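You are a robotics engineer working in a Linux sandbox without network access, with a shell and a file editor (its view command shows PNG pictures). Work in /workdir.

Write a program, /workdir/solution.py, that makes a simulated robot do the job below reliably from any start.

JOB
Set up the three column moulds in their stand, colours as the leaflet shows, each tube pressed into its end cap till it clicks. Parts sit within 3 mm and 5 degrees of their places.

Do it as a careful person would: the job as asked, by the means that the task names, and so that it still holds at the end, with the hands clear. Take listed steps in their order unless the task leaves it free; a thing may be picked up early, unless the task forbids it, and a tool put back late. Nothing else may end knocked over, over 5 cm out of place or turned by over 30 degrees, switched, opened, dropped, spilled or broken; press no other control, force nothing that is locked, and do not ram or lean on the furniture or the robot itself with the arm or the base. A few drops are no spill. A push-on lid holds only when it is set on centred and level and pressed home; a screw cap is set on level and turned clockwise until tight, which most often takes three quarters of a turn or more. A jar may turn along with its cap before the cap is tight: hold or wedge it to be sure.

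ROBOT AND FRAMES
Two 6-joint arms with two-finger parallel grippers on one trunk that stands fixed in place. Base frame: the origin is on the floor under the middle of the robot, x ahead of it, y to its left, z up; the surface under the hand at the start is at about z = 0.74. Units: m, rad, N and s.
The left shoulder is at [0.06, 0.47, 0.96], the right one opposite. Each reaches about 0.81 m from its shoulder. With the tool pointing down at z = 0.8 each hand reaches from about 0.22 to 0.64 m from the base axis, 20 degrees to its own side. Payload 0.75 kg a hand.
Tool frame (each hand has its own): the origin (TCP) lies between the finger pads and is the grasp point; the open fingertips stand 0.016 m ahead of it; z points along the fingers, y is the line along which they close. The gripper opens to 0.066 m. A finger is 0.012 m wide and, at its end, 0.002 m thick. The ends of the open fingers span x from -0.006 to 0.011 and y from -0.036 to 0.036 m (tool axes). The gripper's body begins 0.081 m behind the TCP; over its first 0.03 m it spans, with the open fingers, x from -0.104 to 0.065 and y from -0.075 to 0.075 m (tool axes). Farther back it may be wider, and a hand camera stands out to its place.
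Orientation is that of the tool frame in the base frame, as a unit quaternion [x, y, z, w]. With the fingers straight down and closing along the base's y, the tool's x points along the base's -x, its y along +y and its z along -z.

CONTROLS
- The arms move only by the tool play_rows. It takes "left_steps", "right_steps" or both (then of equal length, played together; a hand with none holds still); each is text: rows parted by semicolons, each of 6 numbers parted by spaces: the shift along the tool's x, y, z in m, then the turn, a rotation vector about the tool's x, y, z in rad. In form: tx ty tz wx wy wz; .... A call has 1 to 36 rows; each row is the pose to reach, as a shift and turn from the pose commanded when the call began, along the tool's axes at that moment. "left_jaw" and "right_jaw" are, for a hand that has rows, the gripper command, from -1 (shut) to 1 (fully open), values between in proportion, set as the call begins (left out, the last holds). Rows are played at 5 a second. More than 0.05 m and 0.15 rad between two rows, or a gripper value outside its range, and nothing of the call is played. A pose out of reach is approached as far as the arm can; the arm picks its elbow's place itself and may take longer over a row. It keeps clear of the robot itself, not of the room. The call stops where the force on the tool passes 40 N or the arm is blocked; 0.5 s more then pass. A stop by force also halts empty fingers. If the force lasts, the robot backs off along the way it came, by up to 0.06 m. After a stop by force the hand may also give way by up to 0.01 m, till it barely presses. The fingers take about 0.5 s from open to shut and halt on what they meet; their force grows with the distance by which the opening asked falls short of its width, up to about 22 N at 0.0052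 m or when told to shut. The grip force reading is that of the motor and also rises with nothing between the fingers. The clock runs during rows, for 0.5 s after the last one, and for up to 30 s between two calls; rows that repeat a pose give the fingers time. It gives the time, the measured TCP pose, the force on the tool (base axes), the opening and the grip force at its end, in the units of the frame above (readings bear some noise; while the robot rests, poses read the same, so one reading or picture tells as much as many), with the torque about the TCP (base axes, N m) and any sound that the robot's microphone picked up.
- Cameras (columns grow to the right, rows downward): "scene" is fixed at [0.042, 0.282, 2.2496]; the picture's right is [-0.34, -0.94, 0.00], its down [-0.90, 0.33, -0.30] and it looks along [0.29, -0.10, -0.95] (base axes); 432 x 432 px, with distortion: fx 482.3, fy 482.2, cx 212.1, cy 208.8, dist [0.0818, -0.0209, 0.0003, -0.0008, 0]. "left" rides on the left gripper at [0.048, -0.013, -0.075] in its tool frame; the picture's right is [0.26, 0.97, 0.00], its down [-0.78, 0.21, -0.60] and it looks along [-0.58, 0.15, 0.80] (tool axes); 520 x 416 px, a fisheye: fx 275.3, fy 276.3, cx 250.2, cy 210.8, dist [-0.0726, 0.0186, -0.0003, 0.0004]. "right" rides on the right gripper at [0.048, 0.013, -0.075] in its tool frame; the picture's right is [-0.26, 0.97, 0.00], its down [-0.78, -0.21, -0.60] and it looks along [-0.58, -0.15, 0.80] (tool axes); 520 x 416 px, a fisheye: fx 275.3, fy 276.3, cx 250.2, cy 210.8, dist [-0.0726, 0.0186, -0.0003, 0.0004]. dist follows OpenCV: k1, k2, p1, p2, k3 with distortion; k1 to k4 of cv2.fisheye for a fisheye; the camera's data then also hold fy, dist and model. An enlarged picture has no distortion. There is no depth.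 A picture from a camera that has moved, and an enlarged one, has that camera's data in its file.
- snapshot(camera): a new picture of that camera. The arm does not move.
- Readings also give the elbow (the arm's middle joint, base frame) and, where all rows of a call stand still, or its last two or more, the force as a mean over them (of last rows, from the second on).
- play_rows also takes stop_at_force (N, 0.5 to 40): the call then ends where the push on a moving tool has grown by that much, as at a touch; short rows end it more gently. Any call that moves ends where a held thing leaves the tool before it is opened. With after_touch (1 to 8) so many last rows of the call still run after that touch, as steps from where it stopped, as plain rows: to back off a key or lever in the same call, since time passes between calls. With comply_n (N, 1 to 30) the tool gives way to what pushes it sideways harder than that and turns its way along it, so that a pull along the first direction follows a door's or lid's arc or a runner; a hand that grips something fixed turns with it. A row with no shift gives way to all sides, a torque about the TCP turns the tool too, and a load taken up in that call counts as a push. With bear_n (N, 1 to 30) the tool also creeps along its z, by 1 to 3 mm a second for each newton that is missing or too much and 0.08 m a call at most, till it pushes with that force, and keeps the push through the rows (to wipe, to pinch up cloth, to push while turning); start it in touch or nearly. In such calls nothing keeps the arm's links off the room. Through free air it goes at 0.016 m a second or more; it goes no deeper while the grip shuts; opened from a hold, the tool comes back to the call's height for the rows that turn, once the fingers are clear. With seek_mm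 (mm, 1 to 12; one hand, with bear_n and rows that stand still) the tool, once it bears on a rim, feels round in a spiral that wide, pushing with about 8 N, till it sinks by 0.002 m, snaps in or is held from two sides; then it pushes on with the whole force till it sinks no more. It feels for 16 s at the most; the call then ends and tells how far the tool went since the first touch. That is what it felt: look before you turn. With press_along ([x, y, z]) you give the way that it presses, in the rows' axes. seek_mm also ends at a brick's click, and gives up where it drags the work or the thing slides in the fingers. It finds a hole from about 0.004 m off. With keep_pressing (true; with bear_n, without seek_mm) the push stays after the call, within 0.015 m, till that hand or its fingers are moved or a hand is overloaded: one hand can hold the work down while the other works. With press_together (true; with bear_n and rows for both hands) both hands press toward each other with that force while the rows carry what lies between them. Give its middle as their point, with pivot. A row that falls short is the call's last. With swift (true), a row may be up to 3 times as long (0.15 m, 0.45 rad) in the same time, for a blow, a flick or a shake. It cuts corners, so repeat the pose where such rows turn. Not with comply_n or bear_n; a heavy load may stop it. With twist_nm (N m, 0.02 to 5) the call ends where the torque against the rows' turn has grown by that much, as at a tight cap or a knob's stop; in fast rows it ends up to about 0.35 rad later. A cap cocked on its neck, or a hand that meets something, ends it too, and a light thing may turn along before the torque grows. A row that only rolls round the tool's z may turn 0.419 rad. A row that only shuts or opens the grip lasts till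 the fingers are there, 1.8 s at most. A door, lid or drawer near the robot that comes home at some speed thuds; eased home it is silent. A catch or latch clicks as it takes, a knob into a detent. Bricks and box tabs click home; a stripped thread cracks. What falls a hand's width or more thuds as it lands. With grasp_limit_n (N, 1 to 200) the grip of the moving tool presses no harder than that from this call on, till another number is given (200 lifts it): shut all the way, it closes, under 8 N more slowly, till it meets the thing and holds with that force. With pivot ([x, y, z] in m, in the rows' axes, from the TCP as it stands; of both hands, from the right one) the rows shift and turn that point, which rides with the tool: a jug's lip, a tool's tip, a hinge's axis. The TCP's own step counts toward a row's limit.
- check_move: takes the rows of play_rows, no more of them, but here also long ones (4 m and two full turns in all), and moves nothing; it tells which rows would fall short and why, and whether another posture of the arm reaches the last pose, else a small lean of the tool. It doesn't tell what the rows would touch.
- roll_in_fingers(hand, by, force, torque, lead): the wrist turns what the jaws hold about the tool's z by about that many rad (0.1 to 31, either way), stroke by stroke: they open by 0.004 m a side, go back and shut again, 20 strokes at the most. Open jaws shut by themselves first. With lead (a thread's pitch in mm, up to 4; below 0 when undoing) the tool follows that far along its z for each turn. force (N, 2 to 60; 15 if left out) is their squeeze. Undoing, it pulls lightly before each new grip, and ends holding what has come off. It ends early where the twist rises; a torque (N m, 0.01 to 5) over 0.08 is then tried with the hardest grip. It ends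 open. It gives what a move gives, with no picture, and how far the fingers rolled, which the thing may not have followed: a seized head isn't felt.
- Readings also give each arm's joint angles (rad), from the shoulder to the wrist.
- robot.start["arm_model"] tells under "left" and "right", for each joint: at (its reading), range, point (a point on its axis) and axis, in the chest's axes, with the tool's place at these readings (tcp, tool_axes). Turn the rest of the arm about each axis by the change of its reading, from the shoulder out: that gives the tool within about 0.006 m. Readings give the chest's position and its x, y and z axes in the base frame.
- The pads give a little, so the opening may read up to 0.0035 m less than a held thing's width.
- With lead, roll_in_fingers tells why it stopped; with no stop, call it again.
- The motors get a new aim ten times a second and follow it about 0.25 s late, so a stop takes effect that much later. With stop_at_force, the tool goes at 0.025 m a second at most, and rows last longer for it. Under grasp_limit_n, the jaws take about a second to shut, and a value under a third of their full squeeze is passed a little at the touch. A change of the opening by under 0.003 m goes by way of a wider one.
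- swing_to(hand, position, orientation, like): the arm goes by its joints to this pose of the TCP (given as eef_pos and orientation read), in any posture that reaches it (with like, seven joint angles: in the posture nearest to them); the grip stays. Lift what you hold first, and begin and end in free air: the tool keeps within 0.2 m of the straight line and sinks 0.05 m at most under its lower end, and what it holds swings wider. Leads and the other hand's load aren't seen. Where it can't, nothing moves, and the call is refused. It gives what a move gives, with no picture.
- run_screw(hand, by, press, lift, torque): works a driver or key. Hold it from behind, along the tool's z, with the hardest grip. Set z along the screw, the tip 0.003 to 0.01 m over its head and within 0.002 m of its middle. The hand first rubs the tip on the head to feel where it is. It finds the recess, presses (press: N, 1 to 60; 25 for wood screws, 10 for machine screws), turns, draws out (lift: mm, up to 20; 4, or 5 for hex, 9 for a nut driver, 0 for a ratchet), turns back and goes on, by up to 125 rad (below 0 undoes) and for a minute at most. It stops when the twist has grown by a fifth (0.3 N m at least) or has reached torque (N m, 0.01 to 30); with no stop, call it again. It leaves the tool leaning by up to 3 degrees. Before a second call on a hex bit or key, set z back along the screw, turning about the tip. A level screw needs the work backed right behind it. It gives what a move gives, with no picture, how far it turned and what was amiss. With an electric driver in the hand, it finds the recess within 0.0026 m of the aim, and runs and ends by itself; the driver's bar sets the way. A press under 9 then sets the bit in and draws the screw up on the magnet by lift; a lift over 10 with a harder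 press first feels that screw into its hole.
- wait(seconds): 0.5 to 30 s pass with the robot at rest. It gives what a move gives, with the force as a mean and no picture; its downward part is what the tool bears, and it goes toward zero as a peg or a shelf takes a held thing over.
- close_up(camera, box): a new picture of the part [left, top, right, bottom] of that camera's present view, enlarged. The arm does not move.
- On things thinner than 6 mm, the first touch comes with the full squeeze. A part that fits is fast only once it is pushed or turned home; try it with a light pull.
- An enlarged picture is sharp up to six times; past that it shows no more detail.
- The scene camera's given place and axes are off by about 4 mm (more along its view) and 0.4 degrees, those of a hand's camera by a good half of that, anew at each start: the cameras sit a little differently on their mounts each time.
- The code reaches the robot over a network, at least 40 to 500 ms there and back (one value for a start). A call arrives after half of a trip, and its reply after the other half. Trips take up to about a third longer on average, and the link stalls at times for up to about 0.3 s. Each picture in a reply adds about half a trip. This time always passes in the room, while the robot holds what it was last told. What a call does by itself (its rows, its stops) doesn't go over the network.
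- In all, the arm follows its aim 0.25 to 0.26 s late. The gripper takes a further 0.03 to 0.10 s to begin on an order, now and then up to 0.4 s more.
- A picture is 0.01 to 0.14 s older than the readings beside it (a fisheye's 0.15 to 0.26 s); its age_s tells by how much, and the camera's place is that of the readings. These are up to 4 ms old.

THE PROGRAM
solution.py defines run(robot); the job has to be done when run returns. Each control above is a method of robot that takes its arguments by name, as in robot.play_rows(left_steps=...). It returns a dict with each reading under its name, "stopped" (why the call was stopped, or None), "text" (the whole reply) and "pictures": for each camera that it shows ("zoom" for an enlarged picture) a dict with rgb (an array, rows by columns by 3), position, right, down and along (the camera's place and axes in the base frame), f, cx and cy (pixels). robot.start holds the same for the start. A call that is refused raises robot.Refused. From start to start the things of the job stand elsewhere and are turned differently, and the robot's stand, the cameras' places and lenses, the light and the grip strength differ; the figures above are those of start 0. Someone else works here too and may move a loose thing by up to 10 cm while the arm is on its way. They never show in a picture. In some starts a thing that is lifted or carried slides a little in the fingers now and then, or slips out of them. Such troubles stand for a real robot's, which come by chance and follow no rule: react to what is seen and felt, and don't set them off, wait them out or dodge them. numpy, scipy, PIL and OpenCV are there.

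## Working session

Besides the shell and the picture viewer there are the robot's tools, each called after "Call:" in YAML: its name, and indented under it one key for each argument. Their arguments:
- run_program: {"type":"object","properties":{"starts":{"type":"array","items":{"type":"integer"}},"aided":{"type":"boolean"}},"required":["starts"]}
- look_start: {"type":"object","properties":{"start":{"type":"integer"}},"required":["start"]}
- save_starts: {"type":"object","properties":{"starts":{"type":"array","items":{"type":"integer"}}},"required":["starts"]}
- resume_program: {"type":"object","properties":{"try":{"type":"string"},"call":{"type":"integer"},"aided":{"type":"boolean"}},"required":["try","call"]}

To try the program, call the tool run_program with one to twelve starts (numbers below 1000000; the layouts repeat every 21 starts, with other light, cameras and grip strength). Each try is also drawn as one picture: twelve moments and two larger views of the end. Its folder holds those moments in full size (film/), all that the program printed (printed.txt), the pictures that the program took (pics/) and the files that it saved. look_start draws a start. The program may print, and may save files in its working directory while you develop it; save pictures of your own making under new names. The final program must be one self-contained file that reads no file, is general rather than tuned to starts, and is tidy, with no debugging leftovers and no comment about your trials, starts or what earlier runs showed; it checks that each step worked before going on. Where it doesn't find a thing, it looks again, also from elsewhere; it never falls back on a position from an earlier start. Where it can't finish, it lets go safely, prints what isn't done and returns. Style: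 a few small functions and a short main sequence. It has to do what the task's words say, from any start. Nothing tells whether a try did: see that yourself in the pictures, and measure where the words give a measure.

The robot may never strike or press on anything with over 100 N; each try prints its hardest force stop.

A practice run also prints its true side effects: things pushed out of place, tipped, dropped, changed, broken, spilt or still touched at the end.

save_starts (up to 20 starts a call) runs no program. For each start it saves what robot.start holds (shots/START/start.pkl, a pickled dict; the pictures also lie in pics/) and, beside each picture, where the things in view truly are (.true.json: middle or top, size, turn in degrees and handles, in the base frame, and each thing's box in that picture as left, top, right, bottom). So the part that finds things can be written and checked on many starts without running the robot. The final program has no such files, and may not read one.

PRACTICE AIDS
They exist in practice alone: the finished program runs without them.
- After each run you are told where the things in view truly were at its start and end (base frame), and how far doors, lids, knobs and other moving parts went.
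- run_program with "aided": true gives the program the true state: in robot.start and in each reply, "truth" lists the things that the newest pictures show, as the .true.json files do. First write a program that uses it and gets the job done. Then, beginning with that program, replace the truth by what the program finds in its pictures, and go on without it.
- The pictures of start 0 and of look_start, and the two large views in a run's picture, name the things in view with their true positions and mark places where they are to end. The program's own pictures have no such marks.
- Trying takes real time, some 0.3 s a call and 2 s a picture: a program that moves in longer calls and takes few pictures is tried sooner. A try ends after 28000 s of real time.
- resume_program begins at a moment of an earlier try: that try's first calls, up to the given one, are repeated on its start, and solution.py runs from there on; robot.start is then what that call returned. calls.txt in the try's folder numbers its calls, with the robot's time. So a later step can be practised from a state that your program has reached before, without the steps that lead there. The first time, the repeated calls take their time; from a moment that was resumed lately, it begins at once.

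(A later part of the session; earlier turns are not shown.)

```bash
cd /workdir && ls && wc -l src/*.py && cat src/a_geom.py
```

```text
build.py
dev
mont.py
pics
runs
shots
show.py
solution.py
src
start0
summ.py
  175 src/a_geom.py
  161 src/b_vision.py
  161 src/c_arm.py
  156 src/d_bench.py
  201 src/e_plan.py
    4 src/f_job.py
  101 src/z_dev.py
  959 total
"""Sets up the three column moulds: end caps, yoke, tubes, rods and rod guides, in the leaflet's order.

Things are found by fitting the edges of their shapes to enlarged pictures. One hand carries a part while the
other hand's camera watches it into its place. Shapes are given in mm, everything else in m and rad.
"""
from collections import namedtuple
from dataclasses import dataclass, replace
from itertools import product

import cv2
import numpy as np
from numpy.linalg import inv, norm
from scipy.spatial import cKDTree
from scipy.spatial.transform import Rotation

MM = 0.001
X, Y, Z = np.eye(3)
TABLE_Z, BOARD_Z = 0.740, 0.749

# A solid is a round (size: radius) or square (size: half sides) slab with round holes (y, radius) down to floor.
Solid = namedtuple("Solid", "z0 z1 size holes floor y domed", defaults=((), -1, 0, False))
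Wire = namedtuple("Wire", "start end")
PITCH = 72
SHAPES = {
    "stand": [Solid(0, 18, (55, 155), [(k * PITCH, 29.05) for k in (-1, 0, 1)], 10.5),
              *(Solid(18, 68, 9, y=y) for y in (-135, 135)),
              *(Solid(68, 84, 5, y=y, domed=True) for y in (-135, 135))],
    "yoke": [Solid(0, 12, (34, 106), [(k * PITCH, 25.8) for k in (-1, 0, 1)]),
             *(Solid(0, 12, (16, 24.5), [(k * 135, 5.6)], y=k * 130.5) for k in (-1, 1))],
    "cap": [Solid(0, 24, 28.4, [(0, 26.4)], 2.7)],
    "tube": [Solid(0, 110, 25, [(0, 21.9)]), Solid(98, 110, 27.5)],
    "rod": [Solid(0, 4, 21, [(0, 18.55)]), Solid(4, 146, 4, domed=True)],
    "guide": [Solid(8, 21, 27.5, [(0, 18.05)]), Solid(0, 8, 21.3, [(0, 18.05)]), Solid(6, 21, 8.2, [(0, 5)])],
    "leaflet": [Solid(-4, 0, (148.5, 210))],
    "board": [Solid(-9, 0, (150, 425))],
    "battens": [Solid(0, 16, (46, 4), y=y) for y in (-36, 36)],
    "fingers": [Wire((a[0], k * a[1], a[2]), (b[0], k * b[1], b[2])) for k in (-1, 1) for a, b in (
        ((-22.2, 38.7, -45), (-0.8, 33, 15.8)), ((-0.8, 33, 15.8), (9, 33.3, 16.6)), ((9, 33.3, 16.6), (16.7, 50.4, -22)))],
}
HEIGHT = {"stand": 18, "yoke": 12, "cap": 24, "tube": 110, "rod": 150, "guide": 21, "leaflet": 0, "fingers": 0}
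ROUND = ("cap", "tube", "rod", "guide")


class Setback(Exception):
    """A step did not work out."""


@dataclass(eq=False)
class Thing:
    kind: str
    colour: str
    pose: np.ndarray = None
    slot: int = None

    def __str__(self):
        return f"{self.colour} {self.kind}"

    def at(self, pose):
        return replace(self, pose=pose)

    @property
    def middle(self):
        return apply(self.pose, Z * HEIGHT[self.kind] * MM / 2)


# ---------------------------------------------------------------- geometry

def unit(v):
    return v / np.maximum(norm(v, axis=-1, keepdims=True), 1e-12)


def shift(v):
    v = np.asarray(v, float)
    pose = np.tile(np.eye(4), v.shape[:-1] + (1, 1))
    pose[..., :3, 3] = v
    return pose


def turn(axis, angle=1.0):
    v = np.multiply.outer(angle, axis)
    pose = shift(0 * v)
    pose[..., :3, :3] = Rotation.from_rotvec(v.reshape(-1, 3)).as_matrix().reshape(v.shape + (3,))
    return pose


def apply(pose, points):
    return points @ np.swapaxes(pose[..., :3, :3], -1, -2) + (pose[..., None, :3, 3] if pose.ndim > 2 else pose[:3, 3])


def motion(step, pivot):
    """The transform that shifts by step[:3] and turns by step[3:] about the pivot."""
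    return shift(pivot + step[:3]) @ turn(step[3:]) @ shift(-pivot)


def difference(a, b):
    """The shift and turn that take pose b to pose a."""
    return np.r_[a[:3, 3] - b[:3, 3], Rotation.from_matrix(a[:3, :3] @ b[:3, :3].T).as_rotvec()]


def tilt(pose):
    return np.arccos(np.clip(pose[2, 2], -1, 1))


def line_points(a, b, step):
    a, b = np.array(a, float), np.array(b, float)
    n = int(norm(b - a) / step)
    return np.linspace(a, b, n + 2)[1:-1], np.tile(unit(b - a), (n, 1))


def arc_points(centre, radius, u=X, v=Y, span=2 * np.pi):
    n = int(max(16, 2.2 * radius) * span / (2 * np.pi))
    t = ((np.arange(n) + 0.5) * span / n)[:, None]
    return centre + radius * (np.cos(t) * u + np.sin(t) * v), np.cos(t) * v - np.sin(t) * u


def solid_edges(s, eye):
    """Yields points and tangents along the edges and outlines of a solid, as seen from the eye."""
    if isinstance(s, Wire):
        yield line_points(s.start, s.end, 1.5)
        return
    foot, top = np.array([[0, s.y, s.z0], [0, s.y, s.z1]], float)
    for (y, radius), z in product(s.holes, (s.z1, max(s.z0, s.floor))):
        yield arc_points((0, y, z), radius)
    if not np.isscalar(s.size):
        corners = top + np.array([[1, 1, 0], [1, -1, 0], [-1, -1, 0], [-1, 1, 0]]) * (*s.size, 0)
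        yield from (line_points(corners[k - 1], corners[k], 5) for k in range(4))
        return
    sight = unit(eye - top)
    side = unit(np.cross(Z, sight))
    near = min(1, s.size / norm((eye - top)[:2]))
    yield arc_points(foot, s.size)
    yield arc_points(top, s.size, side, np.cross(sight, side), np.pi) if s.domed else arc_points(top, s.size)
    for k in (-1, 1):
        out = s.size * (near * np.cross(side, Z) + k * np.sqrt(1 - near ** 2) * side)
        yield line_points(foot + out, top + out, 3)


def hidden(thing, points, eye, skin=0.25):
    """Which of the points the thing hides from the eye."""
    p = apply(inv(thing.pose), points) / MM
    ray = apply(inv(thing.pose), eye) / MM - p + 1e-9
    out = np.zeros(len(p), bool)
    for s in (s for s in SHAPES[thing.kind] if isinstance(s, Solid)):
        w, l = np.broadcast_to(s.size, 2) - skin
        t = (np.array([[[-w, s.y - l, s.z0 + skin]], [[w, s.y + l, s.z1 - skin]]]) - p) / ray
        enter, leave = t.min(0).max(1).clip(0), t.max(0).min(1).clip(None, 1)
        if np.isscalar(s.size):
            q, flat = p[:, :2] - (0, s.y), (ray[:, :2] ** 2).sum(1)
            mid = -(q * ray[:, :2]).sum(1) / flat
            half = np.sqrt((mid ** 2 - ((q * q).sum(1) - w * w) / flat).clip(0))
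            enter, leave = np.maximum(enter, mid - half), np.minimum(leave, mid + half)
        hit, ends = leave > enter, p + np.stack([enter, leave])[..., None] * ray
        for y, radius in s.holes:
            hit &= ~((np.hypot(ends[..., 0], ends[..., 1] - y) < radius + skin) & (ends[..., 2] > s.floor - skin)).all(0)
        out |= hit
    return out


def distance(things, points):
    """How far each point is from the nearest of the things; holes count as filled."""
    out = np.full(points.shape[:-1], 1000.0)
    for thing in things:
        x, y, z = np.moveaxis(apply(inv(thing.pose), points) / MM, -1, 0)
        for s in SHAPES[thing.kind]:
            beside = np.hypot(x, y - s.y) - s.size if np.isscalar(s.size) else np.maximum(abs(x) - s.size[0], abs(y - s.y) - s.size[1])
            over = np.maximum(s.z0 - z, z - s.z1 - (s.size if s.domed else 0))
            out = np.minimum(out, np.maximum(np.maximum(beside, over), 0.707 * (beside + over)))
    return out * MM


def surface(thing):
    """Points spread over the thing."""
    eyes = 1000 * np.array([X, Y, X + Y, X - Y])
    points = np.vstack([p for s in SHAPES[thing.kind] for eye in eyes for p, _ in solid_edges(s, eye)])
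    return apply(thing.pose, points[np.unique(points // 8, axis=0, return_index=True)[1]] * MM)
```

```bash
cd /workdir && cat src/b_vision.py src/c_arm.py
```

```text
# ---------------------------------------------------------------- pictures

# Hue in degrees (from, to) and saturation (from, to).
COLOURS = {"orange": (5, 33, 0.6, 1), "yellow": (42, 68, 0.42, 1), "teal": (165, 200, 0.36, 1),
           "purple": (250, 305, 0.24, 1), "wooden": (22, 62, 0.25, 0.72), "white": (0, 360, 0, 0.25)}
Fit = namedtuple("Fit", "pose share count")


class View:
    """A picture with the pose of its camera."""

    def __init__(self, picture, pose=None):
        self.lens, self.rgb, self.pose = picture, picture["rgb"], pose
        self.tones = 16 * np.sqrt(self.rgb.astype(np.float32))
        self.size = np.array(self.rgb.shape[1::-1])
        if pose is None:
            axes = np.c_[picture["right"], picture["down"], picture["along"]]
            self.pose = shift(picture["position"]) @ turn(Rotation.from_matrix(axes).as_rotvec())

    @property
    def eye(self):
        return self.pose[:3, 3]

    def project(self, points):
        lens, p = self.lens, (points - self.eye) @ self.pose[:3, :3]
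        r = np.arctan2(norm(p[..., :2], axis=-1), p[..., 2])
        if lens.get("model") != "fisheye":
            r = np.tan(r.clip(0, 1.5))
        k = lens.get("dist", (0, 0))
        r = r * (1 + k[0] * r ** 2 + k[1] * r ** 4)
        return unit(p[..., :2]) * r[..., None] * (lens["f"], lens.get("fy", lens["f"])) + (lens["cx"], lens["cy"])

    def slopes(self, points):
        """How the points' pixels change with their places."""
        return np.stack([(self.project(points + 1e-5 * e) - self.project(points)) / 1e-5 for e in (X, Y, Z)], -1)

    def on_level(self, pixels, z):
        """Where the pixels of an enlarged picture meet the level z."""
        flat = (np.asarray(pixels, float) - (self.lens["cx"], self.lens["cy"])) / self.lens["f"]
        rays = flat @ self.pose[:3, :2].T + self.pose[:3, 2]
        return self.eye + rays * (z - self.eye[2]) / rays[..., 2:]

    def mask(self, colour):
        rgb = self.rgb.astype(np.float32) + 1
        dull = rgb[rgb.min(2) > 0.72 * rgb.max(2)]
        cast = np.median(dull / dull.mean(1, keepdims=True), axis=0) ** 0.7 if len(dull) else 1
        hue, sat, value = cv2.split(cv2.cvtColor(rgb / cast, cv2.COLOR_RGB2HSV))
        h0, h1, s0, s1 = COLOURS[colour]
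        floor = 1.3 * cv2.medianBlur(self.rgb.max(2), 121) if colour == "white" else 25
        return ((hue >= h0) & (hue <= h1) & (sat >= s0) & (sat <= s1) & (value > floor)).astype(np.uint8)

    def outline(self, things, screens=()):
        """The visible edge points of the things, their pixels and the edges' normals in the picture."""
        points, ahead = [], []
        for thing in things:
            eye = apply(inv(thing.pose), self.eye) / MM
            p, d = map(np.vstack, zip(*(edge for s in SHAPES[thing.kind] for edge in solid_edges(s, eye))))
            points.append(apply(thing.pose, p * MM))
            ahead.append(apply(thing.pose, (p + 0.1 * d) * MM))
        points, ahead = np.vstack(points), np.vstack(ahead)
        pixels = self.project(points)
        keep = ((pixels > 4) & (pixels < self.size - 5)).all(1)
        for thing in (*things, *screens):
            keep[keep] = ~hidden(thing, points[keep], self.eye)
        return points[keep], pixels[keep], unit(self.project(ahead[keep]) - pixels[keep])[:, ::-1] * (-1, 1)

    def edges(self, pixels, normals, reach):
        """How far along each normal the likeliest edge lies, and its weight (0 where there is none)."""
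        steps = np.arange(-np.ceil(reach) - 2, np.ceil(reach) + 2.1, 0.5)
        grid, along = pixels[:, None] + steps[:, None] * normals[:, None], normals[:, None, ::-1] * (1, -1)
        a, b, c = (cv2.remap(self.tones, np.float32(grid + k * along), None, cv2.INTER_CUBIC, borderMode=cv2.BORDER_REPLICATE)
                   for k in (-1.5, 0, 1.5))
        profile, steps = (a + b + c) / 3, steps[3:-3]
        slope = norm(profile[:, 4:] - profile[:, :-4], axis=2)
        left, mid, right = slope[:, :-2], slope[:, 1:-1], slope[:, 2:]
        peak = (mid >= left) & (mid > right) & (mid > 7) & (norm(a - c, axis=2)[:, 3:-3] < 0.68 * mid)
        weight = peak * mid / (mid + 20)
        offset = peak * (steps + 0.25 * (left - right) / np.minimum(left + right - 2 * mid, -1e-6))
        best = np.arange(len(pixels)), (weight * np.exp(-0.5 * (steps / (0.6 * reach)) ** 2)).argmax(1)
        return offset[best], weight[best]


def refine(view, things, slack, screens=(), expected=None, reaches=(8, 8, 5, 5, 3, 3, 2, 1.5)):
    """Moves the things as one till their edges meet the picture's; the first may stray by about slack from expected."""
    first, moved = things[0], np.eye(4)
    expected = first.pose if expected is None else expected
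    for reach in reaches:
        pose = moved @ first.pose
        points, pixels, normals = view.outline([t.at(moved @ t.pose) for t in things], screens)
        if len(points) < 12:
            return Fit(first.pose, 0, 0)
        offset, weight = view.edges(pixels, normals, reach)
        good = (weight > 0) & (abs(offset) < 0.9)
        weight = weight / (1 + (offset / (0.35 * reach)) ** 2)
        pull = np.einsum("ni,nij->nj", normals, view.slopes(points))
        jacobian = np.c_[pull, np.cross(points - pose[:3, 3], pull)]
        prior = np.diag(1 / np.square(slack))
        spin = np.r_[0, 0, 0, pose[:3, 2]] * 1000 * (first.kind in ROUND)
        step = np.linalg.solve(prior + np.outer(spin, spin) + jacobian.T * weight @ jacobian,
                               prior @ difference(expected, pose) + jacobian.T * weight @ offset)
        moved = motion(step, pose[:3, 3]) @ moved
    return Fit(moved @ first.pose, good.mean(), good.sum() - 0.5 * (~good).sum())


def match(view, thing, poses, spread, screens=(), mask=None, grain=0.0012):
    """Slides the thing's outline at each pose over the picture, by up to spread; gives (score, pose), best first."""
    zoom = view.lens["f"] / ((thing.at(poses[0]).middle - view.eye) @ view.pose[:3, 2])
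    scale = min(1, 1 / (abs(zoom) * grain))
    small = cv2.GaussianBlur(cv2.resize(view.tones, None, fx=scale, fy=scale, interpolation=cv2.INTER_AREA), (0, 0), 0.6)
    gx, gy = cv2.Sobel(small, -1, 1, 0) / 4, cv2.Sobel(small, -1, 0, 1) / 4
    field = np.dstack([(gx * gx - gy * gy).sum(2), (2 * gx * gy).sum(2)]) / ((gx * gx + gy * gy).sum(2, keepdims=True) + 400)
    if mask is not None:
        field *= cv2.dilate(cv2.resize(mask, field.shape[1::-1]), np.ones((3, 3)))[..., None]
    r = int(spread * abs(zoom) * scale) + 1
    field, found = np.pad(field, ((r, r + 2), (r, r + 2), (0, 0))), []
    for pose in poses:
        points, pixels, n = view.outline([thing.at(pose)], screens)
        if len(points) < 12:
            found.append((0, pose))
            continue
        cells = ((pixels + 0.5) * scale).astype(int)
        (u, v), (w, h) = cells.min(0), np.ptp(cells, axis=0) + 1
        template = np.zeros((h, w, 2), np.float32)
        np.add.at(template, (cells[:, 1] - v, cells[:, 0] - u), np.c_[n[:, 0] ** 2 - n[:, 1] ** 2, 2 * n[:, 0] * n[:, 1]])
        _, score, _, at = cv2.minMaxLoc(cv2.matchTemplate(field[v:v + h + 2 * r, u:u + w + 2 * r], template, cv2.TM_CCORR))
        offset = np.linalg.pinv(view.slopes(points.mean(0))) @ (np.array(at) - r) / scale
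        found.append((score / (len(points) + 20), shift(offset) @ pose))
    return sorted(found, key=lambda f: -f[0])


def locate(view, thing, slack, spread, screens=(), variants=(np.zeros(6),), tries=3):
    """The best fit of the thing within spread of its pose; variants are other shifts and turns to start from."""
    starts = match(view, thing, [motion(v, thing.middle) @ thing.pose for v in variants], spread, screens)[:tries]
    fits = [refine(view, [thing.at(pose)], slack, screens, thing.pose) for pose in (thing.pose, *(p for _, p in starts))]
    best = max(fits, key=lambda fit: fit.count)
    DEV.fit(view, thing, best, screens)  #DEV
    return best


def loose(metres, radians, height=None):
    return np.array([metres, metres, height or metres, radians, radians, radians])


def depths_and_rolls(view, thing, depth, roll):
    sight = thing.middle - view.eye
    return [np.r_[sight * d, unit(sight) * a] for d in np.arange(-depth, depth + 0.001, 0.03) for a in np.arange(-roll, roll + 0.001, 0.02)]


def leans(*angles):
    return [np.zeros(6)] + [np.r_[0, 0, 0, a * np.cos(t), a * np.sin(t), 0] for a in angles for t in np.arange(8) * np.pi / 4]


def close_up(robot, camera, pose, centre, radius):
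    """An enlarged view of the ball round the centre, from the camera at that pose."""
    whole = View(robot.start["pictures"][camera], pose)
    half = max(whole.size[0] / 12, whole.lens["f"] * np.arctan2(radius, norm(centre - whole.eye)))
    middle = whole.project(centre).clip(30, whole.size - 30)
    box = np.r_[(middle - half).clip(0), np.minimum(middle + half, whole.size)].astype(int)
    return View(robot.close_up(camera=camera, box=box.tolist())["pictures"]["zoom"], pose)


# ---------------------------------------------------------------- arms

UPPER_ARM, ELBOW_CRANK, FOREARM, HAND = 0.3059, 0.1974, 0.3, 0.1997
OPEN = 0.066
PARKED = np.array([1.45, -0.45, 1.9, 0, 1.55, 0])
CAMERA_AXES = np.array([[0.256, 0.9666, 0], [-0.7757, 0.2054, -0.5967], [-0.5768, 0.153, 0.8025]]).T


def block(xs, ys, zs, step=14):
    """Points on the faces of a box."""
    axes = [np.linspace(a, b, int(np.ceil((b - a) / step)) + 1) for a, b in (xs, ys, zs)]
    return np.array([p for p in product(*axes) if any(v in limits for v, limits in zip(p, (xs, ys, zs)))])


FINGER = np.array([(x, y, 16 - back) for back in (0, 8, 16, 26, 36, 48, 61, 74)
                   for x in np.linspace(max(-1 - 0.37 * back, -25), min(9 + 0.35 * back, 31), 2 + back // 18)
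                   for y in (0.094 * back, min(2.5 + 0.44 * back, 27))]) * MM
HOUSING = np.vstack([block((-20, 25), (-77, 77), (-100, -70)), block((38, 66), (-27, 27), (-94, -70)),
                     block((-112, -88), (-25, 25), (-125, -100)), block((-88, -40), (-25, 25), (-142, -112)),
                     block((-42, 30), (-36, 36), (-235, -100), 24)]) * MM


def hand_points(opening):
    finger = FINGER + Y * opening / 2
    return np.vstack([finger, finger * (1, -1, 1), HOUSING])


class Arm:
    """One arm. Joint angles are as the motors read them; poses are true ones, by what its camera has taught."""

    def __init__(self, robot, name):
        self.robot, self.name, self.side = robot, name, 1 if name == "left" else -1
        self.shoulder = np.add(robot.start["arm_model"][name]["point"][1], robot.start["chest position"])
        self.parked = PARKED * (self.side, 1, 1, 1, 1, 1)
        mirror = np.diag([1, self.side, 1])
        axes = mirror @ CAMERA_AXES * (self.side, 1, 1)
        self.mount = shift(mirror @ (0.048, -0.013, -0.075)) @ turn(Rotation.from_matrix(axes).as_rotvec())
        self.sightings, self.flaws = [], np.zeros(len(FLAW_SIZES))
        self.friction, self.bias = np.array([4, 20, 12, 7, 7, 10]) / 1000, np.zeros(6)
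        self.opening, self.held, self.grip, self.sounds = OPEN, None, None, ""
        self.read(robot.start)
        self.command = self.q

    def links(self, q):
        """The poses of elbow and tool for ideal joints."""
        q = np.moveaxis(q, -1, 0)
        elbow = shift(self.shoulder) @ turn(Z, q[0]) @ turn(Y, q[1] + ELBOW_CRANK) @ shift(Z * UPPER_ARM) @ turn(Y, q[2] - ELBOW_CRANK)
        return elbow, elbow @ shift(Z * FOREARM) @ turn(Z, q[3]) @ turn(Y, q[4]) @ turn(Z, q[5]) @ shift(Z * HAND)

    def tool(self, q=None, flaws=None):
        q, flaws = self.q if q is None else q, self.flaws if flaws is None else flaws
        return shift(flaws[6:9]) @ self.links(q + flaws[:6])[1] @ motion(flaws[9:], 0 * Z)

    def jacobian(self, q, point=np.eye(4)):
        return np.stack([difference(self.tool(q + 1e-5 * e) @ point, self.tool(q) @ point) / 1e-5 for e in np.eye(6)], 1)

    def solve(self, poses):
        """The joint angles for tool poses; NaN where the arm does not get there."""
        poses = shift(-self.flaws[6:9]) @ poses @ inv(motion(self.flaws[9:], 0 * Z))
        x, y, z = np.moveaxis(poses[..., :3, 3] - HAND * poses[..., :3, 2] - self.shoulder, -1, 0)
        bend = np.arccos(np.clip((x * x + y * y + z * z - UPPER_ARM ** 2 - FOREARM ** 2) / (2 * UPPER_ARM * FOREARM), -1, 1))
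        waist = np.arctan2(y, x)
        lift = np.arctan2(np.hypot(x, y), z) - np.arctan2(FOREARM * np.sin(bend), UPPER_ARM + FOREARM * np.cos(bend))
        m = turn(Y, -lift - bend) @ turn(Z, -waist) @ poses
        twist, pitch, roll = np.arctan2(m[..., 1, 2], m[..., 0, 2]), np.arccos(m[..., 2, 2].clip(-1, 1)), np.arctan2(m[..., 2, 1], -m[..., 2, 0])
        fine = ((bend > 0.2) & (bend < 2.5) & (np.hypot(x, y) > 0.19) & (lift < 1.39) & (abs(twist) < 2.9) & (abs(roll) < 3)
                & (pitch > 0.15) & (pitch < np.where(abs(roll) < 1.8, 2, 1.65)))
        q = np.stack([waist, lift - ELBOW_CRANK, bend + ELBOW_CRANK, twist, pitch, roll], -1) - self.flaws[:6]
        return np.where(fine[..., None], q, np.nan)

    def learn(self, camera_pose):
        """Fits the arm's flaws to all the places where its camera was seen to be."""
        self.sightings.append((self.q, camera_pose @ inv(self.mount)))
        DEV.note("sight", self.name, self.q, camera_pose @ inv(self.mount))  #DEV

        def misses(flaws):
            return np.concatenate([difference(self.tool(q, flaws), seen) / loose(0.001, 0.004) for q, seen in self.sightings] + [flaws / FLAW_SIZES])
        now = misses(self.flaws)
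        slopes = np.stack([(misses(self.flaws + 1e-5 * e) - now) / 1e-5 for e in np.eye(len(self.flaws))], 1)
        self.flaws = self.flaws - np.linalg.lstsq(slopes, now, rcond=None)[0]

    def body(self, q, opening=None):
        """Points on hand and forearm, for one or many postures."""
        elbow = shift(self.flaws[6:9]) @ self.links(q + self.flaws[:6])[0]
        return np.concatenate([apply(self.tool(q), hand_points(opening or self.opening)), apply(elbow, SLEEVE)], -2)

    def look(self, centre, radius):
        return close_up(self.robot, self.name, self.tool() @ self.mount, centre, radius)

    def read(self, reply):
        q = np.delete(reply[self.name + "_joint angles"], 2) * (-self.side, 1, 1, -self.side, 1, -self.side)
        miss = reply[self.name + "_eef_pos"] - self.links(q)[1][:3, 3]
        slopes = self.jacobian(q)[:3]
        self.q = q + slopes.T @ np.linalg.solve(slopes @ slopes.T + 0.02 * np.eye(3), miss)
        self.width, self.force = reply[self.name + "_gripper_width"], np.array(reply[self.name + "_wrist_force"])
        self.sounds += reply["text"]

    def play(self, commands, **options):
        """Sends joint commands as rows, split where they would be too long."""
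        rows = [self.command]
        for q in commands:
            step = difference(self.links(q)[1], self.links(rows[-1])[1])
            rows += list(np.linspace(rows[-1], q, int(max(norm(step[:3]) / 0.047, norm(step[3:]) / 0.145)) + 2)[1:])
        for k in range(1, len(rows), 36):
            steps = inv(self.links(self.command)[1]) @ self.links(np.array(rows[k:k + 36]))[1]
            text = ";".join(" ".join(f"{v:.6f}" for v in difference(step, np.eye(4))) for step in steps)
            reply = self.robot.play_rows(**{self.name + "_steps": text}, **options)
            self.read(reply)
            self.command = rows[k:k + 36][-1]
            if reply["stopped"]:
                self.command, self.bias = self.q, 0 * self.bias
                raise Setback(f"the {self.name} arm was stopped: {reply['stopped']}")

    def follow(self, path, free=True, **options):
        """Goes through the postures, each joint led by its friction, and learns that friction if the way is free."""
        path = np.vstack([self.q, path])
        lead, commands = np.zeros(6), []
        for before, q in zip(path, path[1:]):
            lead = np.where(abs(q - before) > 0.0004, np.sign(q - before), lead)
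            commands.append(q + self.bias + lead * self.friction)
        self.play(commands + commands[-1:] * 2 + [path[-1] + self.bias], **options)
        miss = (path[-1] - self.q).clip(-0.03, 0.03)
        DEV.note("follow", self.name, path[-1], path[-1] - path[0], miss, self.bias, self.friction, difference(self.tool(), self.tool(path[-1])), free)  #DEV
        if free:
            self.bias = self.bias + 0.55 * miss
            self.friction = (self.friction + 0.25 * lead * miss).clip(0.001, 0.05)

    def towards(self, pose, point=np.eye(4), spin=1.0, q=None):
        """The nearest posture that brings a point of the tool to the pose; spin weighs its turn about the vertical."""
        q = self.q if q is None else q
        weight = np.array([1, 1, 1, 0.1, 0.1, 0.1 * spin])
        for _ in range(4):
            slopes = self.jacobian(q, point) * weight[:, None]
            q = q + np.linalg.solve(slopes.T @ slopes + 2e-4 * np.eye(6), slopes.T @ (weight * difference(pose, self.tool(q) @ point)))
        return q

    def slide(self, pose, point=np.eye(4), spin=1.0, pace=0.012, **options):
        """Moves a point of the tool straight to the pose."""
        begin, path = self.tool() @ point, [self.q]
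        step = difference(pose, begin)
        for part in np.linspace(0, 1, int(max(norm(step[:3]) / pace, norm(step[3:5]) / 0.06)) + 2)[1:]:
            path.append(self.towards(motion(step * part, begin[:3, 3]) @ begin, point, spin, path[-1]))
        self.follow(path[1:], **options)

    def settle(self, pose, point=np.eye(4), spin=1.0, within=0.001, tries=6):
        """Moves a point of the tool to the pose, again and again till the readings agree."""
        for _ in range(tries):
            miss = difference(pose, self.tool() @ point)
            if norm(miss * (1, 1, 0.35, 0.03, 0.03, 0.03 * spin)) < within:
                return
            self.slide(pose, point, spin)

    def jaws(self, opening, **options):
        self.opening = opening or self.opening
        self.play([self.command] * 3, **{self.name + "_jaw": float(np.clip(2 * opening / OPEN - 1, -1, 1))}, **options)


SLEEVE = block((-24, 24), (-28, 28), (0, 290), 48) * MM
FLAW_SIZES = np.r_[0.015, 0.015, 0.02, 0.05, 0.05, 0.05, loose(0.01, 0.003, 0.004), 0.02, 0.02, 0.02]
```

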